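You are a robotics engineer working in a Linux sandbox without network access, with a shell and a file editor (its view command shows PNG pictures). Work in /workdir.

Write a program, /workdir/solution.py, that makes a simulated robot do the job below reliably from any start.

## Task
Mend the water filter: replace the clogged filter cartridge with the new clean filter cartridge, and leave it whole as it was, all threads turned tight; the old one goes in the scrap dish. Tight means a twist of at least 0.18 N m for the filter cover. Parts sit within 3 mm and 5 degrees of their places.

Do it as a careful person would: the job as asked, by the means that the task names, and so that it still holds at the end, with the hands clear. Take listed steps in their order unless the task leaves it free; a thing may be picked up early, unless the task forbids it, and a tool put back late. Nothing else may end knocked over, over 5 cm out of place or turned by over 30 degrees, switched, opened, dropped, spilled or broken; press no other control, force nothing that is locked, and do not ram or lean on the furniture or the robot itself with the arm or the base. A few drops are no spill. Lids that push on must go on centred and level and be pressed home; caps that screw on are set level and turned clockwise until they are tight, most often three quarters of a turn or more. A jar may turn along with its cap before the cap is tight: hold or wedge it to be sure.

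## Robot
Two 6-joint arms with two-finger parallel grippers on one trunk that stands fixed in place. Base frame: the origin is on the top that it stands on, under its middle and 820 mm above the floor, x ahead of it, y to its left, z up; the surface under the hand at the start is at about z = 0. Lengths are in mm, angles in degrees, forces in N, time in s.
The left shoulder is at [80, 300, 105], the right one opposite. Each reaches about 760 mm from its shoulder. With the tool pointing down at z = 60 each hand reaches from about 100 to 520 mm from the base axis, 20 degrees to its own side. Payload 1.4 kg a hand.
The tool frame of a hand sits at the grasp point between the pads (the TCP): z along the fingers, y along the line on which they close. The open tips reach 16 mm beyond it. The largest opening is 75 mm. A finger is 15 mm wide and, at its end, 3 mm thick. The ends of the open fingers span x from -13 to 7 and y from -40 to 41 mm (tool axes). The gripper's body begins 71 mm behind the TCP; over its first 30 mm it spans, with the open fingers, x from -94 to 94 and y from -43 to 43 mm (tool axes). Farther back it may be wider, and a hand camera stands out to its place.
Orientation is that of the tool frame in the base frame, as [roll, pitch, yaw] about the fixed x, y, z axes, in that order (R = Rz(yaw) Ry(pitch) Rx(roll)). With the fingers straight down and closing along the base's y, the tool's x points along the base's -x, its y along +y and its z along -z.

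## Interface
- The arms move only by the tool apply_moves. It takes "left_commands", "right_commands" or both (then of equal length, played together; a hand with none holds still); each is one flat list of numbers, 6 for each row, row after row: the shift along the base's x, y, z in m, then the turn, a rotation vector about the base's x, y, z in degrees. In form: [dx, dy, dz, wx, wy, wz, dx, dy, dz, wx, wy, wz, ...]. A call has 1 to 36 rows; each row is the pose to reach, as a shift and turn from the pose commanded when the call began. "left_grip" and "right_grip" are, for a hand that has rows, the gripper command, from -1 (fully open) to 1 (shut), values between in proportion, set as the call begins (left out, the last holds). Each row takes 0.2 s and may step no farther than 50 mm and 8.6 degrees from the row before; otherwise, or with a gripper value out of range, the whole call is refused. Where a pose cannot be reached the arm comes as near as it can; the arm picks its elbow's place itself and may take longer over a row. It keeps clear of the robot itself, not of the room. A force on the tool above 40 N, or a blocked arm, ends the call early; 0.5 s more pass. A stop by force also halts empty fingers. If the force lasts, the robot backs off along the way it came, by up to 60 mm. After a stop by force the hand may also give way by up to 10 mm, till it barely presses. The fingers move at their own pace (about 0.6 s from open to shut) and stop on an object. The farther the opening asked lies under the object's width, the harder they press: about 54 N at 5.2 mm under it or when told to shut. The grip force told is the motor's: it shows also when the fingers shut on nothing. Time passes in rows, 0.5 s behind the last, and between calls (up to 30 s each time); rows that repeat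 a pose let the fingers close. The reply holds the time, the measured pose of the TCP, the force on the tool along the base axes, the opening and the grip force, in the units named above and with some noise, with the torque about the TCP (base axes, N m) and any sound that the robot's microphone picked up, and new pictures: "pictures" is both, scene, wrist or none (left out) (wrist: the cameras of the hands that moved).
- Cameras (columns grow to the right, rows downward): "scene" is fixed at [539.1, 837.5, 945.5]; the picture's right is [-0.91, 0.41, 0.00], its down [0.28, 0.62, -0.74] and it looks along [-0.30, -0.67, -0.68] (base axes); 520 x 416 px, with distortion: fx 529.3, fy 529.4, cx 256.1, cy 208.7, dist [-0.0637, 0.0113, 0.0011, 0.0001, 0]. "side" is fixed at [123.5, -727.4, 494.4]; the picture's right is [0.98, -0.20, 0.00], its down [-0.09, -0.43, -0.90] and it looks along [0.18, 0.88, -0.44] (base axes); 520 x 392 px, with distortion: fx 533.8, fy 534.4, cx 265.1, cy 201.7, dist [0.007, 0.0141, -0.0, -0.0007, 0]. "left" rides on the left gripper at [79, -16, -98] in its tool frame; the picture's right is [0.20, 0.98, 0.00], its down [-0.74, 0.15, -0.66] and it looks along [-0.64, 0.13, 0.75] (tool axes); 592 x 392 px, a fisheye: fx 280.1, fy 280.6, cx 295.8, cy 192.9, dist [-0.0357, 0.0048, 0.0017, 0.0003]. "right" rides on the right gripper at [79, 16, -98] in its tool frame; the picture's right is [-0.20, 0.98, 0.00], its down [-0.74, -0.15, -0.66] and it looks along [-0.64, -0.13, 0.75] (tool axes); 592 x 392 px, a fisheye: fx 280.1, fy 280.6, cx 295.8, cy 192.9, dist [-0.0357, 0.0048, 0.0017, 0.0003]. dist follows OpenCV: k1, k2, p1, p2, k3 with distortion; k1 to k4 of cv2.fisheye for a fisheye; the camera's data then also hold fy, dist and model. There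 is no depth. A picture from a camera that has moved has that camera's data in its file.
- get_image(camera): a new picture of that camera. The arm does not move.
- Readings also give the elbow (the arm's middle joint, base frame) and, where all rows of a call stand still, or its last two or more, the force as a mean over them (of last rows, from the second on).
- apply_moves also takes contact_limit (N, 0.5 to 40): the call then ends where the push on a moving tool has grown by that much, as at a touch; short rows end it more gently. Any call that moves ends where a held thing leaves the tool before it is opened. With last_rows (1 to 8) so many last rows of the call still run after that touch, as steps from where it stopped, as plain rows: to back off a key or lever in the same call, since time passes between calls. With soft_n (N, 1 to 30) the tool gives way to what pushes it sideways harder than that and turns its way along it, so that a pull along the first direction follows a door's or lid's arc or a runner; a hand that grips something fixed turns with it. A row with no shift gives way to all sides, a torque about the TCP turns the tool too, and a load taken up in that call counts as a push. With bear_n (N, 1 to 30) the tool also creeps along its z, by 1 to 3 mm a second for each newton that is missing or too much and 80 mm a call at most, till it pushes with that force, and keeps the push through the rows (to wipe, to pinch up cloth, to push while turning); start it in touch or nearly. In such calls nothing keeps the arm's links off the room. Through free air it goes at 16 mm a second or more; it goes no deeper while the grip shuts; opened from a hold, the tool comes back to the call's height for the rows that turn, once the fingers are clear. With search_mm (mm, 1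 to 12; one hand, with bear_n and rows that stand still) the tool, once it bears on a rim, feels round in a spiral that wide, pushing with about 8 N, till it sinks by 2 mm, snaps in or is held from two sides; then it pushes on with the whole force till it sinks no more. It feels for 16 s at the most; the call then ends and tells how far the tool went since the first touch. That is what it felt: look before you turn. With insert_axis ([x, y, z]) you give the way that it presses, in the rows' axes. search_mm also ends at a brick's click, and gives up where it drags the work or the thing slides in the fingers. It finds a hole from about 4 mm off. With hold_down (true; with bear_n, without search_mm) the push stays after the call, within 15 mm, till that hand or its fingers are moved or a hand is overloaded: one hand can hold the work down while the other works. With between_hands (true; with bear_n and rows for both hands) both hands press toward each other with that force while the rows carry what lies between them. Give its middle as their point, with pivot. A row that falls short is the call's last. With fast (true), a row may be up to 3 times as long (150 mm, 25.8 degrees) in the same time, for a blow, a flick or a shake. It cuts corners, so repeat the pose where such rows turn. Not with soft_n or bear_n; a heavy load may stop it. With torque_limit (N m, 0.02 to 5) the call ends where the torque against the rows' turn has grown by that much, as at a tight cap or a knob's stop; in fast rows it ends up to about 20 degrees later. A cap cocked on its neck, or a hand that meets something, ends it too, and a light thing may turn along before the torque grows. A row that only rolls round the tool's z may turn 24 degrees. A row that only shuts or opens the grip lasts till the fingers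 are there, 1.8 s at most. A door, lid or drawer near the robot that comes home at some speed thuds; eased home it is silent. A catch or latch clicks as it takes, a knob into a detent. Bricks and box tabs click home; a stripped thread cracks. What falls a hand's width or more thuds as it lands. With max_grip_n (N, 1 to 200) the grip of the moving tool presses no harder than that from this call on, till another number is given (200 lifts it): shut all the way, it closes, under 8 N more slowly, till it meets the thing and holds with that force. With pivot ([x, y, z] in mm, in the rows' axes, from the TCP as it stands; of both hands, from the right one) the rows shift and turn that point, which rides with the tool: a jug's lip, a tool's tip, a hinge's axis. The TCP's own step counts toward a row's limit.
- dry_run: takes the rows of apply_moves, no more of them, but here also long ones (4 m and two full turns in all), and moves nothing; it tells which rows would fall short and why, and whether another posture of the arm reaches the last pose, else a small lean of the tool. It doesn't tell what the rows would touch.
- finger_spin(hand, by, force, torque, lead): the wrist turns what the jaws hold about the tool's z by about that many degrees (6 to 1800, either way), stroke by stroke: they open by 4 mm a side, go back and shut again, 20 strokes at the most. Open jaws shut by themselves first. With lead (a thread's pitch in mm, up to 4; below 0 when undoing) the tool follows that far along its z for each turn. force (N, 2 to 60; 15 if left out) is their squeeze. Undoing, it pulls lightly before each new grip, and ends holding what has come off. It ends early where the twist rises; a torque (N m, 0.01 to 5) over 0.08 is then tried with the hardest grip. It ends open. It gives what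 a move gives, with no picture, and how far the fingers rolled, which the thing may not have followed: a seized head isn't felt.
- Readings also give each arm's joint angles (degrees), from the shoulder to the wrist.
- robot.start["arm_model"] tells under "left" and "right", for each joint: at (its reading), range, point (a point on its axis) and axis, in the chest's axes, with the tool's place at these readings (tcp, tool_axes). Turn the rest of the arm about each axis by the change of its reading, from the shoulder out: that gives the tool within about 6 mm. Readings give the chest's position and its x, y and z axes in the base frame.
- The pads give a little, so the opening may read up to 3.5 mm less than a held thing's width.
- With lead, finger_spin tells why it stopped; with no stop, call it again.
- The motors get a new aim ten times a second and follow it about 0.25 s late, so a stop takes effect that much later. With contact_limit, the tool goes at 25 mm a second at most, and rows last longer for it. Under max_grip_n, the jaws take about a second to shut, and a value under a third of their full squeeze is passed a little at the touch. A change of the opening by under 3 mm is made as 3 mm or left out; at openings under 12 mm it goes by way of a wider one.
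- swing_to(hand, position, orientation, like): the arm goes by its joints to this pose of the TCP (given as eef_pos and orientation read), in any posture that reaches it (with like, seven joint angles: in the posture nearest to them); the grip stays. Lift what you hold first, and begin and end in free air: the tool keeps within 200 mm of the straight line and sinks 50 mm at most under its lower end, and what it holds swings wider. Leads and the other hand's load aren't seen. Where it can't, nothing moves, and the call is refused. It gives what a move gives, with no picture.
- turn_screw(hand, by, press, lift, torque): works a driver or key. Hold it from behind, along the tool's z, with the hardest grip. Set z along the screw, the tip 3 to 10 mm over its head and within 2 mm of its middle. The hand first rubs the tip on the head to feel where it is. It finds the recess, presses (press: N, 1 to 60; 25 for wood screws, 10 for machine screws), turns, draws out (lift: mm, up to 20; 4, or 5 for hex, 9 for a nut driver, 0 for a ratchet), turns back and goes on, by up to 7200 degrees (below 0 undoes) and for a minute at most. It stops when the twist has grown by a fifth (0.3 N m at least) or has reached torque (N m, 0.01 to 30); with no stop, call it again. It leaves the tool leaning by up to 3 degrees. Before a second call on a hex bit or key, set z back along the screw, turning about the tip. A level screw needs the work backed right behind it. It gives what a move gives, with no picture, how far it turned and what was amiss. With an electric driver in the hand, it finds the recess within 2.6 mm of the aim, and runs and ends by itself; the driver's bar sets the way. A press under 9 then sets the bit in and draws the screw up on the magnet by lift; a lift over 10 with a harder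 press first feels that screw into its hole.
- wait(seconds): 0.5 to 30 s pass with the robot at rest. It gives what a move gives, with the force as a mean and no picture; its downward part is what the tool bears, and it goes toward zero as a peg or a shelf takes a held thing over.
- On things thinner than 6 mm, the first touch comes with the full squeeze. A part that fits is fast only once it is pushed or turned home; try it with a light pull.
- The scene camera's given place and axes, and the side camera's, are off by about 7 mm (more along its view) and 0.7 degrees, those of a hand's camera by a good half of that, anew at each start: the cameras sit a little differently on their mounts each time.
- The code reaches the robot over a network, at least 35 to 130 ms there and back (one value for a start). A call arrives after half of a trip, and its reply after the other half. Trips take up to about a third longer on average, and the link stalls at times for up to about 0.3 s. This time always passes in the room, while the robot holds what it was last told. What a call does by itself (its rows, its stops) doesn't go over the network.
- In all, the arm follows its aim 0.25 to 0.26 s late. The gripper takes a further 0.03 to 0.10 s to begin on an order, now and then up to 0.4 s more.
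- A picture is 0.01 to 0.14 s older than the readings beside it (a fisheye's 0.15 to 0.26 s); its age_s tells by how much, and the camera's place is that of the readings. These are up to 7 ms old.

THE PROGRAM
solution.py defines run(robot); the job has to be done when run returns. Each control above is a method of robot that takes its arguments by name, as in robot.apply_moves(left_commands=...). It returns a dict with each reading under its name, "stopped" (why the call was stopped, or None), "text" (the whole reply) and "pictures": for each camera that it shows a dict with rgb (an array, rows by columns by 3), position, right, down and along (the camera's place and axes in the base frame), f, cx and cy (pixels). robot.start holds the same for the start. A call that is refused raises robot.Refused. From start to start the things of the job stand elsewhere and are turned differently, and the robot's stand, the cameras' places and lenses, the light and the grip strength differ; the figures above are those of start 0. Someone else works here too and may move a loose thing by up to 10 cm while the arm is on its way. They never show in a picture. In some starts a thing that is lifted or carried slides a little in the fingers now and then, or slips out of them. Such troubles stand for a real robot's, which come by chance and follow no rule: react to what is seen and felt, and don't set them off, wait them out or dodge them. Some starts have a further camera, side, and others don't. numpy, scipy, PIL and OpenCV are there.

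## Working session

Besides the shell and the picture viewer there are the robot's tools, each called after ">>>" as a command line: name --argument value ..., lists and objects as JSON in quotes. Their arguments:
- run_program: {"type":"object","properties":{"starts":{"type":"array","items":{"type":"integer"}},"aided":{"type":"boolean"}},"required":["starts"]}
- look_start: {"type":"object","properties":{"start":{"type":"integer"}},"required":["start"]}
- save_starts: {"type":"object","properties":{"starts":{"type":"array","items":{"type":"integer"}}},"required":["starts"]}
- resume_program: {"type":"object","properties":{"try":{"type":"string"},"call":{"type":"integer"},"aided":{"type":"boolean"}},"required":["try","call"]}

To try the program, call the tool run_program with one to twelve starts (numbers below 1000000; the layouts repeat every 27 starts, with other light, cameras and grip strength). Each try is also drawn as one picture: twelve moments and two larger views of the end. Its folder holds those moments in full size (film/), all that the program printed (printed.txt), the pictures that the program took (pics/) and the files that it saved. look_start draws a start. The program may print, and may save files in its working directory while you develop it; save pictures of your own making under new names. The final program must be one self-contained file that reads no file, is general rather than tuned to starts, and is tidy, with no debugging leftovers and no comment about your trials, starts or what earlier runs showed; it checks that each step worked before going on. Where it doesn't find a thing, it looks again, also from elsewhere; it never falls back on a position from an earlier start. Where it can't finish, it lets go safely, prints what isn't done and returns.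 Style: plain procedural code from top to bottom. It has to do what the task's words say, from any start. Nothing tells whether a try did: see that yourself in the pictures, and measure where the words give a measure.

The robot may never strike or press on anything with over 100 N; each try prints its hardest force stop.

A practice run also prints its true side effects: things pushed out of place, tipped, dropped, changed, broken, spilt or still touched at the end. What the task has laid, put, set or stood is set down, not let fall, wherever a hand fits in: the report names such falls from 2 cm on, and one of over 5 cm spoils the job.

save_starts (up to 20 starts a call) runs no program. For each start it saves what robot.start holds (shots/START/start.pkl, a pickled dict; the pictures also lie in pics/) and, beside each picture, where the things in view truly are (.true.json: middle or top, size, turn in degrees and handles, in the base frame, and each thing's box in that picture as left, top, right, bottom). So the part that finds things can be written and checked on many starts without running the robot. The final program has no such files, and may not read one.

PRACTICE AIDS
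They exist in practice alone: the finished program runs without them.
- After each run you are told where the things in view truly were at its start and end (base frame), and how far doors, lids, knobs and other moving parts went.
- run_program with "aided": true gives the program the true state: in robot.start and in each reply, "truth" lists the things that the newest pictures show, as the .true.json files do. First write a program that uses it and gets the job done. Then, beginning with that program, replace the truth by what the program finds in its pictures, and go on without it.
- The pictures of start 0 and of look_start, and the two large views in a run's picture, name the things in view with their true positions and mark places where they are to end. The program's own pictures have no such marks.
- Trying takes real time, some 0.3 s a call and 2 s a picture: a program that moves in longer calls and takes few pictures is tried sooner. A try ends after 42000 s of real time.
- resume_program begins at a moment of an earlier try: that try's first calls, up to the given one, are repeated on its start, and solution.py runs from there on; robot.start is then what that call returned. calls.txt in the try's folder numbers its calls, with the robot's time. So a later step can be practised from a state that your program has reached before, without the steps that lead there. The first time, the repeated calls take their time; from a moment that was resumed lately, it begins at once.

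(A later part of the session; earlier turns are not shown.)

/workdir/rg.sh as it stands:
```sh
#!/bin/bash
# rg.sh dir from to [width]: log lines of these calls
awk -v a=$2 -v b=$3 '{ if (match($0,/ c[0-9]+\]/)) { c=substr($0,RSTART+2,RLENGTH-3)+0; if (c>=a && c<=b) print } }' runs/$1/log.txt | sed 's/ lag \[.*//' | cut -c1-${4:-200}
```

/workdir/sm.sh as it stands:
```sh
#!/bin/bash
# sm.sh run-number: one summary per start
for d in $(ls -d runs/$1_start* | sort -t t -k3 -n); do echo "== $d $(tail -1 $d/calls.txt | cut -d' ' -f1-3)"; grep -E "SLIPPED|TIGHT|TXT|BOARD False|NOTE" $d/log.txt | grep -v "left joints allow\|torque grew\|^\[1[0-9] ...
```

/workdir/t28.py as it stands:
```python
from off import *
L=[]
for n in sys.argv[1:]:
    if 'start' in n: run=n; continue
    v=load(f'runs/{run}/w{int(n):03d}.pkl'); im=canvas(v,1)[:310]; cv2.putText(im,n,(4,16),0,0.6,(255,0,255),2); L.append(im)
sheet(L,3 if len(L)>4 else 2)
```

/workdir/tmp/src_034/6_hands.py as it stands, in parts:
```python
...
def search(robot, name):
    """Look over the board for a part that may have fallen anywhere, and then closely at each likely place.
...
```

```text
truly, at the start (base frame, mm): clean filter cartridge middle [353.0, -151.0, 50.0], turned -89.0 degrees; filter cover middle [302.0, -43.0, 88.0], turned -89.0 degrees; filter scrap top [255.0, 228.0, 16.0], turned -89.0 degrees; roller heater switch middle [447.0, 306.0, 28.0], turned to -0.0 degrees (shut 0.0, open 50.0); rechargeable cell middle [381.0, -366.0, 8.0], turned -69.0 degrees; roller heater lid middle [516.0, 381.0, 102.0], turned to -0.0 degrees (shut 0.0, open 95.0); wax heat dial middle [422.0, 155.0, 40.0], turned to 0.0 degrees (shut 0.0, open 140.0); hair dryer switch middle [344.0, 427.0, 48.0], turned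 to -0.0 degrees (shut 0.0, open 50.0); curling wand cord middle [539.0, -280.0, 49.0]; curling wand switch middle [276.0, -366.0, 44.0], turned to -0.0 degrees (shut 0.0, open 50.0); sprung minus contact middle [505.0, -374.0, 24.0], slid to -0.0 (shut 0.0, open 4.0); hair dryer middle [327.0, 394.0, 36.0], turned -89.0 degrees; roller heater middle [517.0, 381.0, 35.0], turned -89.0 degrees; battery charger middle [518.0, -374.0, 14.0], turned -89.0 degrees; scrap dish middle [255.0, 228.0, 22.0], turned -89.0 degrees; wax warmer middle [509.0, 156.0, 38.0], turned -89.0 degrees
truly, at the end (base frame, mm): clean filter cartridge middle [302.0, -44.0, 68.0], turned -69.0 degrees; mesh strainer middle [423.0, 224.0, 5.0], turned 0.0 degrees; filter gasket middle [311.0, -121.0, 15.0], turned 18.0 degrees; filter cover middle [275.0, -149.0, 51.0], turned 67.0 degrees; clogged filter cartridge middle [256.0, 229.0, 54.0], turned -51.0 degrees; filter scrap top [256.0, 228.0, 16.0], turned -89.0 degrees; hair dryer switch middle [344.0, 427.0, 48.0], turned to -0.0 degrees (shut 0.0, open 50.0); hair dryer middle [327.0, 394.0, 36.0], turned -89.0 degrees; curling wand switch middle [276.0, -366.0, 44.0], turned to -0.0 degrees (shut 0.0, open 50.0); hot roller middle [350.0, 485.0, 30.0], turned 91.0 degrees; roller heater lid middle [516.0, 381.0, 102.0], turned to -0.0 degrees (shut 0.0, open 95.0); roller heater switch middle [447.0, 306.0, 28.0], turned to -0.0 degrees (shut 0.0, open 50.0); curling wand middle [282.0, -466.0, 18.0], turned -89.0 degrees; rechargeable cell middle [381.0, -366.0, 8.0], turned -69.0 degrees; scrap dish middle [256.0, 228.0, 22.0], turned -89.0 degrees; roller heater middle [517.0, 381.0, 35.0], turned -89.0 degrees
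truly, parts that move: roller heater switch turns from 0 (shut) to 50 (open) degrees: -0 at the start, -0 to -0 on the way, -0 at the end; roller heater lid turns from 0 (shut) to 95 (open) degrees: -0 at the start, -0 to -0 on the way, -0 at the end; wax heat dial turns from 0 (shut) to 140 (open) degrees: 0 at the start, 0 to 0 on the way, 0 at the end; hair dryer switch turns from 0 (shut) to 50 (open) degrees: -0 at the start, -0 to -0 on the way, -0 at the end; curling wand switch turns from 0 (shut) to 50 (open) degrees: -0 at the start, -0 to -0 on the way, -0 at the end; sprung minus contact slides from 0 (shut) to 4 (open) mm: -0 at the start, -0 to -0 on the way, -0 at the end; nail lamp button slides from 0 (shut) to 3 (open) mm: -0 at the start, -0 to -0 on the way, -0 at the end; cleaner start button slides from 0 (shut) to 3 (open) mm: -0 at the start, -0 to -0 on the way, -0 at the end
Stopped: the gasket is not to be found. Not done: gasket to the filter, cover screwed on tight.

start 2714: the program ran to its end; ended at 827 s after 541 calls; force stops 0; side effects: none; picture: runs/034_start2714/film.png
truly, at the start (base frame, mm): clean filter cartridge middle [354.0, -168.0, 50.0], turned -87.0 degrees; filter cover middle [298.0, -63.0, 88.0], turned -87.0 degrees; filter scrap top [239.0, 206.0, 16.0], turned -87.0 degrees; roller heater switch middle [426.0, 292.0, 28.0], turned to -0.0 degrees (shut 0.0, open 50.0); roller heater lid middle [492.0, 371.0, 102.0], turned to -0.0 degrees (shut 0.0, open 95.0); rechargeable cell middle [392.0, -382.0, 8.0], turned -67.0 degrees; roller heater middle [492.0, 371.0, 35.0], turned -87.0 degrees; curling wand switch middle [287.0, -387.0, 44.0], turned to -0.0 degrees (shut 0.0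, open 50.0); hair dryer switch middle [317.0, 409.0, 48.0], turned to -0.0 degrees (shut 0.0, open 50.0); curling wand cord middle [546.0, -288.0, 49.0]; wax heat dial middle [408.0, 141.0, 40.0], turned to 0.0 degrees (shut 0.0, open 140.0); sprung minus contact middle [517.0, -383.0, 24.0], slid to -0.0 (shut 0.0, open 4.0); hair dryer middle [302.0, 375.0, 36.0], turned -87.0 degrees; battery charger middle [530.0, -383.0, 14.0], turned -87.0 degrees; wax warmer middle [496.0, 146.0, 38.0], turned -87.0 degrees; toothbrush charger middle [554.0, -241.0, 17.0], turned -87.0 degrees
truly, at the end (base frame, mm): clean filter cartridge middle [297.0, -63.0, 68.0], turned -71.0 degrees; filter cover middle [298.0, -63.0, 88.0], turned 86.0 degrees; clogged filter cartridge middle [239.0, 208.0, 54.0], turned -47.0 degrees; filter scrap top [239.0, 206.0, 16.0], turned -87.0 degrees; hair dryer switch middle [317.0, 409.0, 48.0], turned to -0.0 degrees (shut 0.0, open 50.0); hair dryer middle [302.0, 375.0, 36.0], turned -87.0 degrees; curling wand switch middle [287.0, -387.0, 44.0], turned to -0.0 degrees (shut 0.0, open 50.0); hot roller middle [321.0, 467.0, 30.0], turned 93.0 degrees; roller heater lid middle [492.0, 371.0, 102.0], turned to -0.0 degrees (shut 0.0, open 95.0); roller heater switch middle [426.0, 292.0, 28.0], turned to -0.0 degrees (shut 0.0, open 50.0); curling wand middle [298.0, -487.0, 18.0], turned -87.0 degrees; rechargeable cell middle [392.0, -382.0, 8.0], turned -67.0 degrees; roller heater middle [492.0, 371.0, 35.0], turned -87.0 degrees; cleaner start button middle [390.0, 561.0, 25.0], slid to -0.0 (shut 0.0, open 3.0); water filter housing middle [298.0, -63.0, 38.0], turned -90.0 degrees; scrap dish middle [239.0, 206.0, 22.0], turned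 -87.0 degrees
truly, parts that move: roller heater switch turns from 0 (shut) to 50 (open) degrees: -0 at the start, -0 to -0 on the way, -0 at the end; roller heater lid turns from 0 (shut) to 95 (open) degrees: -0 at the start, -0 to -0 on the way, -0 at the end; curling wand switch turns from 0 (shut) to 50 (open) degrees: -0 at the start, -0 to -0 on the way, -0 at the end; hair dryer switch turns from 0 (shut) to 50 (open) degrees: -0 at the start, -0 to -0 on the way, -0 at the end; wax heat dial turns from 0 (shut) to 140 (open) degrees: 0 at the start, 0 to 0 on the way, 0 at the end; sprung minus contact slides from 0 (shut) to 4 (open) mm: -0 at the start, -0 to -0 on the way, -0 at the end; nail lamp button slides from 0 (shut) to 3 (open) mm: -0 at the start, -0 to -0 on the way, -0 at the end; cleaner start button slides from 0 (shut) to 3 (open) mm: -0 at the start, -0 to -0 on the way, -0 at the end
Done: the new cartridge is in, the cover is tight, and the old cartridge is in the dish.

start 2715: the program ran to its end; ended at 806 s after 516 calls; force stops 0; side effects: none; picture: runs/034_start2715/film.png
truly, at the start (base frame, mm): clean filter cartridge middle [370.0, -144.0, 50.0], turned -87.0 degrees; filter cover middle [314.0, -39.0, 88.0], turned -87.0 degrees; filter scrap top [257.0, 231.0, 16.0], turned -87.0 degrees; roller heater switch middle [445.0, 316.0, 28.0], turned to -0.0 degrees (shut 0.0, open 50.0); rechargeable cell middle [407.0, -358.0, 8.0], turned -67.0 degrees; curling wand switch middle [302.0, -363.0, 44.0], turned to -0.0 degrees (shut 0.0, open 50.0); wax heat dial middle [426.0, 165.0, 40.0], turned to 0.0 degrees (shut 0.0, open 140.0); roller heater lid middle [511.0, 394.0, 102.0], turned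 to -0.0 degrees (shut 0.0, open 95.0); hair dryer switch middle [337.0, 433.0, 48.0], turned to -0.0 degrees (shut 0.0, open 50.0); roller heater middle [511.0, 394.0, 35.0], turned -87.0 degrees; hair dryer middle [321.0, 399.0, 36.0], turned -87.0 degrees; sprung minus contact middle [532.0, -361.0, 24.0], slid to -0.0 (shut 0.0, open 4.0); scrap dish middle [257.0, 231.0, 22.0], turned -87.0 degrees; curling wand cord middle [562.0, -265.0, 49.0]; wax warmer middle [514.0, 169.0, 38.0], turned -87.0 degrees; curling wand middle [312.0, -462.0, 18.0], turned -87.0 degrees
truly, at the end (base frame, mm): clean filter cartridge middle [314.0, -39.0, 68.0], turned -75.0 degrees; filter cover middle [314.0, -39.0, 88.0], turned 90.0 degrees; clogged filter cartridge middle [256.0, 233.0, 54.0], turned -60.0 degrees; filter scrap top [257.0, 231.0, 16.0], turned -87.0 degrees; hair dryer switch middle [337.0, 433.0, 48.0], turned to -0.0 degrees (shut 0.0, open 50.0); hair dryer middle [321.0, 399.0, 36.0], turned -87.0 degrees; curling wand switch middle [302.0, -363.0, 44.0], turned to -0.0 degrees (shut 0.0, open 50.0); hot roller middle [341.0, 490.0, 30.0], turned 93.0 degrees; roller heater lid middle [511.0, 394.0, 102.0], turned to -0.0 degrees (shut 0.0, open 95.0); roller heater switch middle [445.0, 316.0, 28.0], turned to -0.0 degrees (shut 0.0, open 50.0); curling wand middle [312.0, -462.0, 18.0], turned -87.0 degrees; scrap dish middle [257.0, 231.0, 22.0], turned -87.0 degrees; rechargeable cell middle [407.0, -358.0, 8.0], turned -67.0 degrees; roller heater middle [511.0, 394.0, 35.0], turned -87.0 degrees; cleaner start button middle [410.0, 584.0, 25.0], slid to -0.0 (shut 0.0, open 3.0); wax heat dial middle [426.0, 165.0, 40.0], turned to 0.0 degrees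 (shut 0.0, open 140.0)
truly, parts that move: roller heater switch turns from 0 (shut) to 50 (open) degrees: -0 at the start, -0 to -0 on the way, -0 at the end; curling wand switch turns from 0 (shut) to 50 (open) degrees: -0 at the start, -0 to -0 on the way, -0 at the end; wax heat dial turns from 0 (shut) to 140 (open) degrees: 0 at the start, 0 to 0 on the way, 0 at the end; roller heater lid turns from 0 (shut) to 95 (open) degrees: -0 at the start, -0 to -0 on the way, -0 at the end; hair dryer switch turns from 0 (shut) to 50 (open) degrees: -0 at the start, -0 to -0 on the way, -0 at the end; sprung minus contact slides from 0 (shut) to 4 (open) mm: -0 at the start, -0 to -0 on the way, -0 at the end; lavender oil bottle pump slides from 0 (shut) to 14 (open) mm: -0 at the start, -0 to -0 on the way, -0 at the end; cleaner start button slides from 0 (shut) to 3 (open) mm: -0 at the start, -0 to -0 on the way, -0 at the end
Done: the new cartridge is in, the cover is tight, and the old cartridge is in the dish.

start 2716: the program ran to its end; ended at 841 s after 508 calls; force stops 0; side effects: none; picture: runs/034_start2716/film.png
truly, at the start (base frame, mm): clean filter cartridge middle [344.0, -207.0, 50.0], turned -96.0 degrees; filter cover middle [306.0, -94.0, 88.0], turned -96.0 degrees; filter scrap top [293.0, 181.0, 16.0], turned -96.0 degrees; hair dryer switch middle [404.0, 368.0, 48.0], turned to -0.0 degrees (shut 0.0, open 50.0); hair dryer middle [383.0, 337.0, 36.0], turned -96.0 degrees; roller heater switch middle [492.0, 235.0, 28.0], turned to -0.0 degrees (shut 0.0, open 50.0); curling wand cord middle [514.0, -358.0, 49.0]; hot roller middle [418.0, 424.0, 30.0], turned 84.0 degrees; toothbrush charger middle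 [529.0, -312.0, 17.0], turned -96.0 degrees; roller heater lid middle [570.0, 302.0, 102.0], turned to -0.0 degrees (shut 0.0, open 95.0); nail lamp button middle [537.0, -188.0, 109.0], slid to -0.0 (shut 0.0, open 3.0); scrap dish middle [293.0, 181.0, 22.0], turned -96.0 degrees; rechargeable cell middle [346.0, -425.0, 8.0], turned -76.0 degrees; roller heater middle [570.0, 302.0, 35.0], turned -96.0 degrees; sprung minus contact middle [469.0, -447.0, 24.0], slid to -0.0 (shut 0.0, open 4.0); battery charger middle [482.0, -448.0, 14.0], turned -96.0 degrees
truly, at the end (base frame, mm): clean filter cartridge middle [305.0, -95.0, 68.0], turned -78.0 degrees; filter cover middle [306.0, -94.0, 88.0], turned 42.0 degrees; clogged filter cartridge middle [292.0, 179.0, 54.0], turned -59.0 degrees; filter scrap top [293.0, 181.0, 16.0], turned -96.0 degrees; hair dryer middle [383.0, 337.0, 36.0], turned -96.0 degrees; hair dryer switch middle [404.0, 368.0, 48.0], turned to -0.0 degrees (shut 0.0, open 50.0); curling wand switch middle [242.0, -412.0, 44.0], turned to -0.0 degrees (shut 0.0, open 50.0); hot roller middle [418.0, 424.0, 30.0], turned 84.0 degrees; curling wand middle [236.0, -512.0, 18.0], turned -96.0 degrees; rechargeable cell middle [346.0, -425.0, 8.0], turned -76.0 degrees; water filter housing middle [306.0, -94.0, 38.0], turned -99.0 degrees; cleaner start button middle [501.0, 505.0, 25.0], slid to -0.0 (shut 0.0, open 3.0); scrap dish middle [293.0, 181.0, 22.0], turned -96.0 degrees; roller heater lid middle [570.0, 302.0, 102.0], turned to -0.0 degrees (shut 0.0, open 95.0); roller heater switch middle [492.0, 235.0, 28.0], turned to -0.0 degrees (shut 0.0, open 50.0); curling wand cord middle [514.0, -358.0, 49.0]
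truly, parts that move: hair dryer switch turns from 0 (shut) to 50 (open) degrees: -0 at the start, -0 to -0 on the way, -0 at the end; roller heater switch turns from 0 (shut) to 50 (open) degrees: -0 at the start, -0 to -0 on the way, -0 at the end; roller heater lid turns from 0 (shut) to 95 (open) degrees: -0 at the start, -0 to -0 on the way, -0 at the end; nail lamp button slides from 0 (shut) to 3 (open) mm: -0 at the start, -0 to -0 on the way, -0 at the end; sprung minus contact slides from 0 (shut) to 4 (open) mm: -0 at the start, -0 to -0 on the way, -0 at the end; curling wand switch turns from 0 (shut) to 50 (open) degrees: -0 at the start, -0 to -0 on the way, -0 at the end; cleaner start button slides from 0 (shut) to 3 (open) mm: -0 at the start, -0 to -0 on the way, -0 at the end; ultrasonic cleaner lid turns from 0 (shut) to 100 (open) degrees: -0 at the start, -0 to -0 on the way, -0 at the end
Done: the new cartridge is in, the cover is tight, and the old cartridge is in the dish.

start 2717: the program ran to its end; ended at 834 s after 543 calls; force stops 0; side effects: none; picture: runs/034_start2717/film.png
truly, at the start (base frame, mm): clean filter cartridge middle [349.0, -206.0, 50.0], turned -94.0 degrees; filter cover middle [307.0, -95.0, 88.0], turned -94.0 degrees; filter scrap top [282.0, 179.0, 16.0], turned -94.0 degrees; hair dryer switch middle [385.0, 371.0, 48.0], turned to -0.0 degrees (shut 0.0, open 50.0); hair dryer middle [366.0, 339.0, 36.0], turned -94.0 degrees; roller heater switch middle [479.0, 242.0, 28.0], turned to -0.0 degrees (shut 0.0, open 50.0); curling wand cord middle [525.0, -349.0, 49.0]; roller heater lid middle [553.0, 312.0, 102.0], turned to -0.0 degrees (shut 0.0, open 95.0); hot roller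 middle [396.0, 427.0, 30.0], turned 86.0 degrees; rechargeable cell middle [360.0, -423.0, 8.0], turned -74.0 degrees; toothbrush charger middle [538.0, -304.0, 17.0], turned -94.0 degrees; roller heater middle [554.0, 312.0, 35.0], turned -94.0 degrees; nail lamp button middle [542.0, -179.0, 109.0], slid to -0.0 (shut 0.0, open 3.0); scrap dish middle [282.0, 179.0, 22.0], turned -94.0 degrees; sprung minus contact middle [484.0, -440.0, 24.0], slid to -0.0 (shut 0.0, open 4.0); curling wand switch middle [255.0, -415.0, 44.0], turned to -0.0 degrees (shut 0.0, open 50.0)
truly, at the end (base frame, mm): clean filter cartridge middle [306.0, -95.0, 68.0], turned -93.0 degrees; filter cover middle [307.0, -95.0, 88.0], turned 80.0 degrees; clogged filter cartridge middle [280.0, 181.0, 54.0], turned -66.0 degrees; filter scrap top [282.0, 179.0, 16.0], turned -94.0 degrees; hair dryer middle [366.0, 339.0, 36.0], turned -94.0 degrees; hair dryer switch middle [385.0, 371.0, 48.0], turned to -0.0 degrees (shut 0.0, open 50.0); hot roller middle [396.0, 427.0, 30.0], turned 86.0 degrees; curling wand switch middle [255.0, -415.0, 44.0], turned to -0.0 degrees (shut 0.0, open 50.0); water filter housing middle [307.0, -95.0, 38.0], turned -97.0 degrees; rechargeable cell middle [360.0, -423.0, 8.0], turned -74.0 degrees; curling wand middle [254.0, -515.0, 18.0], turned -94.0 degrees; cleaner start button middle [476.0, 512.0, 25.0], slid to -0.0 (shut 0.0, open 3.0); roller heater lid middle [553.0, 312.0, 102.0], turned to -0.0 degrees (shut 0.0, open 95.0); scrap dish middle [282.0, 179.0, 22.0], turned -94.0 degrees; roller heater switch middle [479.0, 242.0, 28.0], turned to -0.0 degrees (shut 0.0, open 50.0); roller heater middle [554.0, 312.0, 35.0], turned -94.0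 degrees
truly, parts that move: hair dryer switch turns from 0 (shut) to 50 (open) degrees: -0 at the start, -0 to -0 on the way, -0 at the end; roller heater switch turns from 0 (shut) to 50 (open) degrees: -0 at the start, -0 to -0 on the way, -0 at the end; roller heater lid turns from 0 (shut) to 95 (open) degrees: -0 at the start, -0 to -0 on the way, -0 at the end; nail lamp button slides from 0 (shut) to 3 (open) mm: -0 at the start, -0 to -0 on the way, -0 at the end; sprung minus contact slides from 0 (shut) to 4 (open) mm: -0 at the start, -0 to -0 on the way, -0 at the end; curling wand switch turns from 0 (shut) to 50 (open) degrees: -0 at the start, -0 to -0 on the way, -0 at the end; cleaner start button slides from 0 (shut) to 3 (open) mm: -0 at the start, -0 to -0 on the way, -0 at the end; ultrasonic cleaner lid turns from 0 (shut) to 100 (open) degrees: -0 at the start, -0 to -0 on the way, -0 at the end
Done: the new cartridge is in, the cover is tight, and the old cartridge is in the dish.

start 2718: the program ran to its end; ended at 778 s after 496 calls; force stops 0; side effects: none; picture: runs/034_start2718/film.png
truly, at the start (base frame, mm): clean filter cartridge middle [343.0, -208.0, 50.0], turned -96.0 degrees; filter cover middle [304.0, -96.0, 88.0], turned -96.0 degrees; filter scrap top [289.0, 179.0, 16.0], turned -96.0 degrees; hair dryer switch middle [399.0, 367.0, 48.0], turned to -0.0 degrees (shut 0.0, open 50.0); hair dryer middle [378.0, 336.0, 36.0], turned -96.0 degrees; roller heater switch middle [488.0, 234.0, 28.0], turned to -0.0 degrees (shut 0.0, open 50.0); curling wand cord middle [513.0, -358.0, 49.0]; hot roller middle [412.0, 423.0, 30.0], turned 84.0 degrees; roller heater lid middle [565.0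, 302.0, 102.0], turned to -0.0 degrees (shut 0.0, open 95.0); toothbrush charger middle [528.0, -313.0, 17.0], turned -96.0 degrees; nail lamp button middle [536.0, -188.0, 109.0], slid to -0.0 (shut 0.0, open 3.0); rechargeable cell middle [346.0, -426.0, 8.0], turned -76.0 degrees; scrap dish middle [289.0, 179.0, 22.0], turned -96.0 degrees; roller heater middle [565.0, 302.0, 35.0], turned -96.0 degrees; sprung minus contact middle [469.0, -447.0, 24.0], slid to -0.0 (shut 0.0, open 4.0); battery charger middle [482.0, -449.0, 14.0], turned -96.0 degrees
truly, at the end (base frame, mm): clean filter cartridge middle [304.0, -97.0, 68.0], turned -79.0 degrees; filter cover middle [304.0, -96.0, 88.0], turned 80.0 degrees; clogged filter cartridge middle [288.0, 181.0, 54.0], turned -56.0 degrees; filter scrap top [289.0, 179.0, 16.0], turned -96.0 degrees; hair dryer middle [378.0, 336.0, 36.0], turned -96.0 degrees; hair dryer switch middle [399.0, 367.0, 48.0], turned to -0.0 degrees (shut 0.0, open 50.0); curling wand switch middle [241.0, -414.0, 44.0], turned to -0.0 degrees (shut 0.0, open 50.0); hot roller middle [412.0, 423.0, 30.0], turned 84.0 degrees; rechargeable cell middle [346.0, -426.0, 8.0], turned -76.0 degrees; water filter housing middle [304.0, -96.0, 38.0], turned -99.0 degrees; curling wand middle [236.0, -514.0, 18.0], turned -96.0 degrees; cleaner start button middle [495.0, 505.0, 25.0], slid to -0.0 (shut 0.0, open 3.0); scrap dish middle [289.0, 179.0, 22.0], turned -96.0 degrees; roller heater lid middle [565.0, 302.0, 102.0], turned to -0.0 degrees (shut 0.0, open 95.0); roller heater switch middle [488.0, 234.0, 28.0], turned to -0.0 degrees (shut 0.0, open 50.0); curling wand cord middle [513.0, -358.0, 49.0]
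truly, parts that move: hair dryer switch turns from 0 (shut) to 50 (open) degrees: -0 at the start, -0 to -0 on the way, -0 at the end; roller heater switch turns from 0 (shut) to 50 (open) degrees: -0 at the start, -0 to -0 on the way, -0 at the end; roller heater lid turns from 0 (shut) to 95 (open) degrees: -0 at the start, -0 to -0 on the way, -0 at the end; nail lamp button slides from 0 (shut) to 3 (open) mm: -0 at the start, -0 to -0 on the way, -0 at the end; sprung minus contact slides from 0 (shut) to 4 (open) mm: -0 at the start, -0 to -0 on the way, -0 at the end; curling wand switch turns from 0 (shut) to 50 (open) degrees: -0 at the start, -0 to -0 on the way, -0 at the end; cleaner start button slides from 0 (shut) to 3 (open) mm: -0 at the start, -0 to -0 on the way, -0 at the end; ultrasonic cleaner lid turns from 0 (shut) to 100 (open) degrees: -0 at the start, -0 to -0 on the way, -0 at the end
Done: the new cartridge is in, the cover is tight, and the old cartridge is in the dish.

start 2719: the program ran to its end; ended at 802 s after 510 calls; force stops 0; side effects: none; picture: runs/034_start2719/film.png
truly, at the start (base frame, mm): clean filter cartridge middle [339.0, -199.0, 50.0], turned -92.0 degrees; filter cover middle [292.0, -90.0, 88.0], turned -92.0 degrees; filter scrap top [257.0, 183.0, 16.0], turned -92.0 degrees; roller heater switch middle [451.0, 253.0, 28.0], turned to -0.0 degrees (shut 0.0, open 50.0); hair dryer switch middle [353.0, 379.0, 48.0], turned to -0.0 degrees (shut 0.0, open 50.0); roller heater lid middle [523.0, 326.0, 102.0], turned to -0.0 degrees (shut 0.0, open 95.0); hair dryer middle [335.0, 346.0, 36.0], turned -92.0 degrees; curling wand cord middle [520.0, -336.0, 49.0]; roller heater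 middle [524.0, 326.0, 35.0], turned -92.0 degrees; hot roller middle [362.0, 435.0, 30.0], turned 88.0 degrees; rechargeable cell middle [358.0, -416.0, 8.0], turned -72.0 degrees; toothbrush charger middle [531.0, -290.0, 17.0], turned -92.0 degrees; nail lamp button middle [530.0, -165.0, 109.0], slid to -0.0 (shut 0.0, open 3.0); sprung minus contact middle [482.0, -429.0, 24.0], slid to -0.0 (shut 0.0, open 4.0); battery charger middle [495.0, -429.0, 14.0], turned -92.0 degrees; curling wand switch middle [253.0, -412.0, 44.0], turned to -0.0 degrees (shut 0.0, open 50.0)
truly, at the end (base frame, mm): clean filter cartridge middle [293.0, -90.0, 68.0], turned -73.0 degrees; filter cover middle [292.0, -90.0, 88.0], turned 49.0 degrees; clogged filter cartridge middle [257.0, 181.0, 54.0], turned -55.0 degrees; filter scrap top [257.0, 183.0, 16.0], turned -92.0 degrees; hair dryer switch middle [353.0, 379.0, 48.0], turned to -0.0 degrees (shut 0.0, open 50.0); hair dryer middle [335.0, 346.0, 36.0], turned -92.0 degrees; hot roller middle [362.0, 435.0, 30.0], turned 88.0 degrees; curling wand switch middle [253.0, -412.0, 44.0], turned to -0.0 degrees (shut 0.0, open 50.0); roller heater lid middle [523.0, 326.0, 102.0], turned to -0.0 degrees (shut 0.0, open 95.0); rechargeable cell middle [358.0, -416.0, 8.0], turned -72.0 degrees; curling wand middle [255.0, -512.0, 18.0], turned -92.0 degrees; cleaner start button middle [439.0, 523.0, 25.0], slid to -0.0 (shut 0.0, open 3.0); roller heater switch middle [451.0, 253.0, 28.0], turned to -0.0 degrees (shut 0.0, open 50.0); water filter housing middle [292.0, -90.0, 38.0], turned -95.0 degrees; scrap dish middle [257.0, 183.0, 22.0], turned -92.0 degrees; roller heater middle [524.0, 326.0, 35.0], turned -92.0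 degrees
truly, parts that move: roller heater switch turns from 0 (shut) to 50 (open) degrees: -0 at the start, -0 to -0 on the way, -0 at the end; hair dryer switch turns from 0 (shut) to 50 (open) degrees: -0 at the start, -0 to -0 on the way, -0 at the end; roller heater lid turns from 0 (shut) to 95 (open) degrees: -0 at the start, -0 to -0 on the way, -0 at the end; nail lamp button slides from 0 (shut) to 3 (open) mm: -0 at the start, -0 to -0 on the way, -0 at the end; sprung minus contact slides from 0 (shut) to 4 (open) mm: -0 at the start, -0 to -0 on the way, -0 at the end; curling wand switch turns from 0 (shut) to 50 (open) degrees: -0 at the start, -0 to -0 on the way, -0 at the end; cleaner start button slides from 0 (shut) to 3 (open) mm: -0 at the start, -0 to -0 on the way, -0 at the end; ultrasonic cleaner lid turns from 0 (shut) to 100 (open) degrees: -0 at the start, -0 to -0 on the way, -0 at the end
Done: the new cartridge is in, the cover is tight, and the old cartridge is in the dish.

start 2720: the program ran to its end; ended at 850 s after 526 calls; force stops 0; side effects: none; picture: runs/034_start2720/film.png
truly, at the start (base frame, mm): clean filter cartridge middle [359.0, -177.0, 50.0], turned -90.0 degrees; filter cover middle [310.0, -69.0, 88.0], turned -90.0 degrees; filter scrap top [267.0, 203.0, 16.0], turned -90.0 degrees; roller heater switch middle [460.0, 278.0, 28.0], turned to -0.0 degrees (shut 0.0, open 50.0); hair dryer switch middle [358.0, 401.0, 48.0], turned to -0.0 degrees (shut 0.0, open 50.0); roller heater lid middle [529.0, 353.0, 102.0], turned to -0.0 degrees (shut 0.0, open 95.0); hair dryer middle [341.0, 368.0, 36.0], turned -90.0 degrees; rechargeable cell middle [385.0, -393.0, 8.0],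 turned -70.0 degrees; curling wand cord middle [544.0, -309.0, 49.0]; roller heater middle [530.0, 353.0, 35.0], turned -90.0 degrees; curling wand switch middle [279.0, -392.0, 44.0], turned to -0.0 degrees (shut 0.0, open 50.0); wax heat dial middle [432.0, 128.0, 40.0], turned to 0.0 degrees (shut 0.0, open 140.0); scrap dish middle [267.0, 203.0, 22.0], turned -90.0 degrees; hot roller middle [365.0, 458.0, 30.0], turned 90.0 degrees; toothbrush charger middle [554.0, -262.0, 17.0], turned -90.0 degrees; battery charger middle [522.0, -402.0, 14.0], turned -90.0 degrees
truly, at the end (base frame, mm): clean filter cartridge middle [309.0, -70.0, 68.0], turned -75.0 degrees; filter cover middle [310.0, -69.0, 88.0], turned 85.0 degrees; clogged filter cartridge middle [263.0, 202.0, 54.0], turned -61.0 degrees; filter scrap top [267.0, 203.0, 16.0], turned -90.0 degrees; hair dryer switch middle [358.0, 401.0, 48.0], turned to -0.0 degrees (shut 0.0, open 50.0); hair dryer middle [341.0, 368.0, 36.0], turned -90.0 degrees; hot roller middle [365.0, 458.0, 30.0], turned 90.0 degrees; curling wand switch middle [279.0, -392.0, 44.0], turned to -0.0 degrees (shut 0.0, open 50.0); roller heater lid middle [529.0, 353.0, 102.0], turned to -0.0 degrees (shut 0.0, open 95.0); curling wand middle [284.0, -492.0, 18.0], turned -90.0 degrees; roller heater switch middle [460.0, 278.0, 28.0], turned to -0.0 degrees (shut 0.0, open 50.0); rechargeable cell middle [385.0, -393.0, 8.0], turned -70.0 degrees; cleaner start button middle [439.0, 548.0, 25.0], slid to -0.0 (shut 0.0, open 3.0); scrap dish middle [267.0, 203.0, 22.0], turned -90.0 degrees; water filter housing middle [310.0, -69.0, 38.0], turned -93.0 degrees; roller heater middle [530.0, 353.0, 35.0], turned -90.0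 degrees
truly, parts that move: roller heater switch turns from 0 (shut) to 50 (open) degrees: -0 at the start, -0 to -0 on the way, -0 at the end; hair dryer switch turns from 0 (shut) to 50 (open) degrees: -0 at the start, -0 to -0 on the way, -0 at the end; roller heater lid turns from 0 (shut) to 95 (open) degrees: -0 at the start, -0 to -0 on the way, -0 at the end; curling wand switch turns from 0 (shut) to 50 (open) degrees: -0 at the start, -0 to -0 on the way, -0 at the end; wax heat dial turns from 0 (shut) to 140 (open) degrees: 0 at the start, 0 to 0 on the way, 0 at the end; nail lamp button slides from 0 (shut) to 3 (open) mm: -0 at the start, -0 to -0 on the way, -0 at the end; cleaner start button slides from 0 (shut) to 3 (open) mm: -0 at the start, -0 to -0 on the way, -0 at the end; ultrasonic cleaner lid turns from 0 (shut) to 100 (open) degrees: -0 at the start, -0 to -0 on the way, -0 at the end
Done: the new cartridge is in, the cover is tight, and the old cartridge is in the dish.

start 2721: the program ran to its end; ended at 861 s after 533 calls; force stops 0; side effects: none; picture: runs/034_start2721/film.png
truly, at the start (base frame, mm): clean filter cartridge middle [340.0, -240.0, 50.0], turned -96.0 degrees; filter cover middle [302.0, -128.0, 88.0], turned -96.0 degrees; filter scrap top [290.0, 148.0, 16.0], turned -96.0 degrees; hair dryer switch middle [402.0, 334.0, 48.0], turned to -0.0 degrees (shut 0.0, open 50.0); hair dryer middle [381.0, 303.0, 36.0], turned -96.0 degrees; hot roller middle [415.0, 390.0, 30.0], turned 84.0 degrees; nail lamp button middle [533.0, -222.0, 109.0], slid to -0.0 (shut 0.0, open 3.0); roller heater switch middle [489.0, 201.0, 28.0], turned to -0.0 degrees (shut 0.0, open 50.0); curling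 wand cord middle [509.0, -392.0, 49.0]; roller heater lid middle [567.0, 267.0, 102.0], turned to -0.0 degrees (shut 0.0, open 95.0); toothbrush charger middle [524.0, -347.0, 17.0], turned -96.0 degrees; roller heater middle [568.0, 267.0, 35.0], turned -96.0 degrees; scrap dish middle [290.0, 148.0, 22.0], turned -96.0 degrees; nail lamp middle [519.0, -165.0, 53.0], turned -96.0 degrees; rechargeable cell middle [341.0, -458.0, 8.0], turned -76.0 degrees; water filter housing middle [302.0, -128.0, 38.0], turned -96.0 degrees
truly, at the end (base frame, mm): clean filter cartridge middle [301.0, -128.0, 68.0], turned -76.0 degrees; filter cover middle [302.0, -128.0, 88.0], turned 66.0 degrees; clogged filter cartridge middle [290.0, 147.0, 54.0], turned -66.0 degrees; filter scrap top [290.0, 148.0, 16.0], turned -96.0 degrees; hair dryer middle [381.0, 303.0, 36.0], turned -96.0 degrees; hair dryer switch middle [402.0, 334.0, 48.0], turned to -0.0 degrees (shut 0.0, open 50.0); hot roller middle [415.0, 390.0, 30.0], turned 84.0 degrees; water filter housing middle [302.0, -128.0, 38.0], turned -99.0 degrees; curling wand switch middle [236.0, -445.0, 44.0], turned to -0.0 degrees (shut 0.0, open 50.0); cleaner start button middle [499.0, 471.0, 25.0], slid to -0.0 (shut 0.0, open 3.0); rechargeable cell middle [341.0, -458.0, 8.0], turned -76.0 degrees; water filter work board middle [305.0, -55.0, 15.0], turned -96.0 degrees; nail lamp button middle [533.0, -222.0, 109.0], slid to -0.0 (shut 0.0, open 3.0); curling wand middle [230.0, -545.0, 18.0], turned -96.0 degrees; roller heater lid middle [567.0, 267.0, 102.0], turned to -0.0 degrees (shut 0.0, open 95.0); scrap dish middle [290.0, 148.0, 22.0], turned -96.0 degrees
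truly, parts that move: hair dryer switch turns from 0 (shut) to 50 (open) degrees: -0 at the start, -0 to -0 on the way, -0 at the end; nail lamp button slides from 0 (shut) to 3 (open) mm: -0 at the start, -0 to -0 on the way, -0 at the end; roller heater switch turns from 0 (shut) to 50 (open) degrees: -0 at the start, -0 to -0 on the way, -0 at the end; roller heater lid turns from 0 (shut) to 95 (open) degrees: -0 at the start, -0 to -0 on the way, -0 at the end; sprung minus contact slides from 0 (shut) to 4 (open) mm: -0 at the start, -0 to -0 on the way, -0 at the end; curling wand switch turns from 0 (shut) to 50 (open) degrees: -0 at the start, -0 to -0 on the way, -0 at the end; cleaner start button slides from 0 (shut) to 3 (open) mm: -0 at the start, -0 to -0 on the way, -0 at the end; ultrasonic cleaner lid turns from 0 (shut) to 100 (open) degrees: -0 at the start, -0 to -0 on the way, -0 at the end
Done: the new cartridge is in, the cover is tight, and the old cartridge is in the dish.
```

```bash
cd /workdir; ./sm.sh 034 130 | cut -c1-130; grep -n "MOVED" runs/034_start2713/log.txt | cut -c1-120
```

```text
== runs/034_start2703 702 1083.5 s
[406 c243] TXT apply_moves stopped in row 7 (right hand): the held thing left the tool; the commanded pose is now the measured one
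[410 c244] SLIPPED old cartridge [ -1.39  -0.71 106.77] 0.0
[427 c260] TXT apply_moves stopped in row 7 (right hand): the held thing left the tool; the commanded pose is now the measured one
[432 c261] SLIPPED old cartridge [ -2.83  -1.29 110.82] 0.0
[715 c477] NOTE slid gasket [0.55 0.14 0.05] 10.0 0.05 0.42
[755 c510] TXT apply_moves heard: thud
[755 c510] TXT apply_moves stopped in row 9 (right hand): the held thing left the tool; the commanded pose is now the measured one
[760 c511] SLIPPED gasket [-53.    75.38 130.29] 0.0
[1072 c696] TIGHT [ 0.    0.   49.76]
The old cartridge slipped out of the fingers.
The old cartridge slipped out of the fingers.
The gasket slipped out of the fingers.
== runs/034_start2704 549 859.0 s
[385 c239] NOTE slid old cartridge [ 0.14  0.96 -4.61] 1.8 0.09 0.27
[848 c543] TIGHT [ 0.    0.   49.93]
== runs/034_start2712 487 774.7 s
[763 c481] TIGHT [ 0.    0.   49.84]
== runs/034_start2713 637 1032.2 s
[645 c427] NOTE seeking gasket [  0.   0. 105.] -0.17 [  6.  -0. 122.] 10
[668 c436] NOTE seeking gasket [ 70. 233.  17.] -1.0 [ 80. 210.  22.] 44
[686 c443] TXT apply_moves heard: thud
[691 c445] NOTE seeking gasket [ 91. 278.  17.] -2.52 [ 98. 247.  29.] 64
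[712 c454] NOTE seeking gasket [103. 239.  17.] 0.34 [ 72. 240.  15.] 3
[791 c513] NOTE slid gasket [ 2.13  1.54 -3.13] 6.2 0.23 0.4
[902 c586] NOTE seeking gasket [-71. 278.  17.] -2.57 [-58. 261.  35.] 72
[924 c595] NOTE seeking gasket [109. 260.  17.] -2.57 [118. 255.  15.] 39
[944 c604] NOTE seeking gasket [  0.   0. 105.] -2.55 [-23. -14.  87.] 65
[967 c613] NOTE seeking gasket [-14. 278.  17.] -2.57 [  9. 304.  29.] 80
[989 c622] NOTE seeking gasket [ 79. -79.  17.] -1.0 [  84. -114.   24.] 57
[1001 c625] BOARD False (np.int64(23), 68)
[1014 c631] NOTE seeking gasket [-14. 311.  17.] -2.48 [-13. 345.  33.] 93
Stopped: the gasket is not to be found. Not done: gasket to the filter, cover screwed on tight.
== runs/034_start2714 541 827.0 s
[816 c535] TIGHT [ 0.    0.   49.77]
== runs/034_start2715 516 806.4 s
[795 c510] TIGHT [ 0.    0.   49.85]
== runs/034_start2716 508 840.9 s
[413 c242] NOTE slid old cartridge [ 0.34  0.97 -4.76] 0.7 -0.01 0.3
[829 c502] TIGHT [ 0.    0.   49.72]
== runs/034_start2717 543 834.5 s
[824 c537] TIGHT [ 0.    0.   49.88]
== runs/034_start2718 496 777.6 s
[767 c490] TIGHT [ 0.    0.   49.72]
== runs/034_start2719 510 802.4 s
[792 c504] TIGHT [ 0.    0.   50.02]
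== runs/034_start2720 526 850.1 s
[838 c520] TIGHT [ 0.    0.   49.98]
== runs/034_start2721 533 861.3 s
[851 c527] TIGHT [ 0.    0.   49.92]
101:[279 c147] MOVED cover mat [ -27.67 -105.83   12.  ] 0
141:[334 c191] MOVED gasket mat [-55.24  75.22  12.  ] 0
183:[393 c238] MOVED strainer mat [-47.32 132.49  12.  ] 0
215:[442 c275] MOVED old cartridge dish [-41.93 273.62  16.  ] 1
264:[504 c322] MOVED new cartridge filter [-0.82 -1.16 30.69] 0
306:[557 c364] MOVED strainer filter [-0.43 -0.7  90.26] 0
380:[712 c454] MOVED gasket mat [ 71.83 240.22  12.64] 3
417:[768 c493] MOVED gasket mat [-56.36  74.87  12.  ] 0
474:[836 c545] MOVED gasket mat [  8.63 -78.02  12.  ] 0
```

```bash
cd /workdir && ./rg.sh 034_start2713 364 456 330 | sed -E 's/(clean|cover|clogged|housing|scrap dish):\[[^]]*\]t[0-9A-Za-z]+ ?//g' | cut -c1-175 | grep -v "follow.*free" 
```

```text
[557 c364] view 61 by find_part tool [ -1.4  -2.5 126.6] gap 55.9 mesh strainer:[301, -44, 95]t0 gasket:[246, 31, 15]t0 
[557 c364] spot strainer -> [-0.4 -0.7 90.3]r[-0.  0. -0.]
[557 c364] MOVED strainer filter [-0.43 -0.7  90.26] 0
[568 c373] view 62 by find_part tool [-57.   73.5  50.1] gap 38.9 mesh strainer:[301, -44, 95]t0 gasket:[246, 31, 15]t0 
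[568 c373] spot gasket -> [-55.2  75.1  12. ]r[-0.  0.  0.]
[571 c375]    trim [-0.65 -0.91 -0.43] [False False False] [-0.46  0.22 -0.07]
[574 c379] view 63 by note_grip tool [-56.2  73.1  28.9] gap 22.6 mesh strainer:[301, -44, 95]t0 gasket:[246, 31, 15]t0 
[574 c379] gripped gasket 22.6 [-0.81  0.15 17.06] 0.42
[578 c382] view 64 by check_hold tool [-55.   72.5 145.4] gap 22.6 mesh strainer:[301, -44, 95]t0 gasket:[246, 32, 131]t1 
[578 c382] hold gasket [-1.11  0.1  17.67] 0.45 [-2.26 -0.11 19.28] 0.45 1.2
[582 c385] view 65 by check_hold tool [ -3.1  -4.9 147.7] gap 22.6 mesh strainer:[301, -44, 95]t0 gasket:[300, -46, 133]t0 
[582 c385] hold gasket [-1.04  0.2  17.64] 0.45 [-2.4  -0.07 19.49] 0.45 1.7
[582 c385] miss [-1.04 -1.32 19.6 ] 1.6916324842827986
[585 c388] view 66 by check_hold tool [ -3.8  -2.4 127.2] gap 22.6 mesh strainer:[301, -44, 95]t0 gasket:[301, -45, 112]t1 
[585 c388] hold gasket [-0.99  0.18 17.49] 0.42 [-0.65  0.24 17.11] 0.45 1.4
[585 c388] miss [-0.11 -0.56 -1.12] 0.9297149314073873
[589 c390]   follow 8 PRESS d [0. 3. 0. 0. 0. 0.] e [ 0.12 -0.37 -0.15  0.07  0.03  0.02] mm [-0.3  0.7  2.7]
[589 c390] sunk to [-1.22 -1.11 97.31] [-1.0, -1.7, 3.9]
[589 c390] release [-1.22 -1.11 97.31] [-1.0, -1.7, 3.9]
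[594 c395] view 67 by find_part tool [ -2.1  -2.8 133. ] gap 31.1 mesh strainer:[300, -45, 114]t2 gasket:[300, -45, 121]t2 
[594 c395] spot gasket -> None
[597 c398] view 68 by look_from tool [ -1.4  -2.6 168.7] gap 31.1 mesh strainer:[301, -44, 149]t10 gasket:[301, -45, 156]t10 
[597 c398] spot gasket -> None
[602 c403] view 69 by look_from tool [-41.  -30.6 169.5] gap 31.1 mesh strainer:[264, -73, 150]t11 gasket:[263, -74, 157]t11 
[606 c406] view 70 by look_from tool [-20.7 121.6 165. ] gap 31.1 mesh strainer:[282, 82, 145]t14 gasket:[281, 81, 152]t14 
[613 c409] view 71 by look_from tool [ -31.3 -159.8  170.2] gap 31.1 mesh strainer:[275, -203, 151]t11 gasket:[273, -203, 158]t11 
[618 c412] view 72 by look_from tool [ 70.5 -20.4 166.6] gap 31.1 mesh strainer:[375, -61, 147]t11 gasket:[375, -62, 153]t11 
[624 c415] view 73 by look_from tool [-130.4  -10.3  168.5] gap 31.1 mesh strainer:[171, -53, 149]t11 gasket:[171, -55, 156]t11 
[628 c418] view 74 by look_from tool [-129.5  -99.8  169.4] gap 31.1 mesh strainer:[175, -142, 150]t11 gasket:[174, -143, 157]t11 
[633 c421] view 75 by look_from tool [ 10.7 -44.3 167.7] gap 31.1 mesh strainer:[312, -84, 148]t10 gasket:[312, -85, 155]t10 
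[640 c424] view 76 by look_from tool [-42.8  12.6 167.5] gap 31.1 mesh strainer:[263, -33, 148]t11 gasket:[261, -33, 155]t11 
[645 c427] view 77 by look_from tool [-33.4 -32.3 168.5] gap 31.1 mesh strainer:[270, -73, 149]t11 gasket:[269, -74, 156]t11 
[645 c427] NOTE seeking gasket [  0.   0. 105.] -0.17 [  6.  -0. 122.] 10
[655 c430] view 78 by look_from tool [ 90.5 192.9 164.5] gap 31.1 mesh strainer:[394, 159, 147]t35 gasket:[393, 155, 152]t35 
[663 c433] view 79 by look_from tool [ 25.  236.2 165.4] gap 31.1 mesh strainer:[331, 200, 150]t35 gasket:[328, 197, 155]t35 
[668 c436] view 80 by look_from tool [ 44.3 193.7 163.5] gap 31.1 mesh strainer:[346, 161, 147]t34 gasket:[344, 158, 153]t34 
[668 c436] NOTE seeking gasket [ 70. 233.  17.] -1.0 [ 80. 210.  22.] 44
[678 c439] view 81 by look_from tool [109.7 236.4 171.7] gap 31.1 mesh strainer:[413, 207, 157]t45 gasket:[412, 197, 157]t64 
[678 c439] BOARD True (np.int64(40), 85)
[686 c442] view 82 by look_from tool [ 46.1 279.7 163.5] gap 31.1 mesh strainer:[357, 244, 150]t45 gasket:[349, 239, 150]t70 
[686 c443] TXT apply_moves heard: thud
[691 c445] view 83 by look_from tool [ 66.2 240.5 165.3] gap 74.7 mesh strainer:[423, 224, 5]t0 gasket:[371, 199, 15]t180 
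[691 c445] BOARD True (np.int64(28), 28)
[691 c445] NOTE seeking gasket [ 91. 278.  17.] -2.52 [ 98. 247.  29.] 64
[700 c448] view 84 by look_from tool [122.3 198.1 167.3] gap 74.7 mesh strainer:[423, 224, 5]t0 gasket:[371, 199, 15]t180 
[708 c451] view 85 by look_from tool [ 58.9 244.  164.3] gap 74.7 mesh strainer:[423, 224, 5]t0 gasket:[371, 199, 15]t180 
[712 c454] view 86 by look_from tool [ 77.5 201.3 164.2] gap 74.7 mesh strainer:[423, 224, 5]t0 gasket:[371, 199, 15]t180 
[712 c454] BOARD True (np.int64(36), 53)
[712 c454] NOTE seeking gasket [103. 239.  17.] 0.34 [ 72. 240.  15.] 3
[712 c454] MOVED gasket mat [ 71.83 240.22  12.64] 3
```

```bash
cd /workdir && cat > t38.py <<'P'
from off import *
import re
for run in sorted(glob.glob('runs/0[23]*_start*')):
    if not os.path.exists(run+'/log.txt') or int(run[5:8])<int(sys.argv[1]): continue
    L=open(run+'/log.txt').read().split('\n'); hold=None
    for i,l in enumerate(L):
        m=re.search(r'hold gasket \[([^]]*)\]',l)
        if m: hold=np.array(m[1].split(),float)
        m=re.search(r'release \[([^]]*)\] (.*)',l)
        if m:
            p=np.array(m[1].split(),float)
            if 95<p[2]<103 and norm(p[:2])<5:
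                nx=[x for x in L[i:] if '] view' in x][0]
                print(run[5:].replace('start',''),'z %.1f tip %.1f'%(p[2],p[2]+hold[2]-16),'F',m[2].split()[-1][:-1],'gap',re.search(r'gap (\S+)',nx)[1],end=' | ')
P
python3 t38.py 25; python3 t28.py 034_start2713 66 67 
```

```text
029_37 z 98.2 tip 102.4 F 1.7 gap 38.6 | 029_39 z 97.9 tip 99.8 F 3.4 gap 38.9 | 031_2700 z 98.7 tip 99.8 F 2.3 gap 38.9 | 031_2701 z 100.6 tip 102.4 F -0.3 gap 56.2 | 031_2701 z 97.8 tip 99.2 F 3.2 gap 38.9 | 031_2702 z 98.1 tip 99.1 F 3.2 gap 39.4 | 031_2703 z 97.9 tip 100.0 F 3.1 gap 39.0 | 031_2705 z 97.7 tip 99.4 F 3.1 gap 39.5 | 031_2706 z 98.8 tip 99.9 F 3.8 gap 38.9 | 031_2707 z 98.0 tip 102.5 F 3.3 gap 38.7 | 031_2708 z 98.9 tip 101.0 F 3.8 gap 39.0 | 031_2709 z 97.5 tip 99.2 F 5.5 gap 38.8 | 031_2710 z 98.9 tip 100.0 F 3.6 gap 38.8 | 031_2711 z 98.7 tip 101.1 F 2.4 gap 39.2 | 034_2703 z 100.8 tip 103.2 F 4.3 gap 39.0 | 034_2703 z 98.6 tip 99.8 F 2.9 gap 38.8 | 034_2704 z 98.0 tip 99.5 F 4.4 gap 39.1 | 034_2712 z 97.7 tip 99.4 F 3.4 gap 38.7 | 034_2713 z 97.3 tip 98.8 F 3.9 gap 31.1 | 034_2713 z 100.7 tip 106.4 F 2.5 gap 38.9 | 034_2714 z 97.7 tip 99.1 F 2.3 gap 39.3 | 034_2715 z 97.8 tip 99.5 F 2.7 gap 39.1 | 034_2716 z 100.0 tip 102.4 F 4.0 gap 38.7 | 034_2717 z 98.3 tip 99.5 F 2.1 gap 39.4 | 034_2718 z 97.6 tip 99.6 F 3.1 gap 39.2 | 034_2719 z 98.5 tip 101.2 F 3.2 gap 38.8 | 034_2720 z 98.8 tip 100.1 F 2.8 gap 39.5 | 034_2721 z 98.5 tip 99.7 F 3.7 gap 39.3 | 
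```

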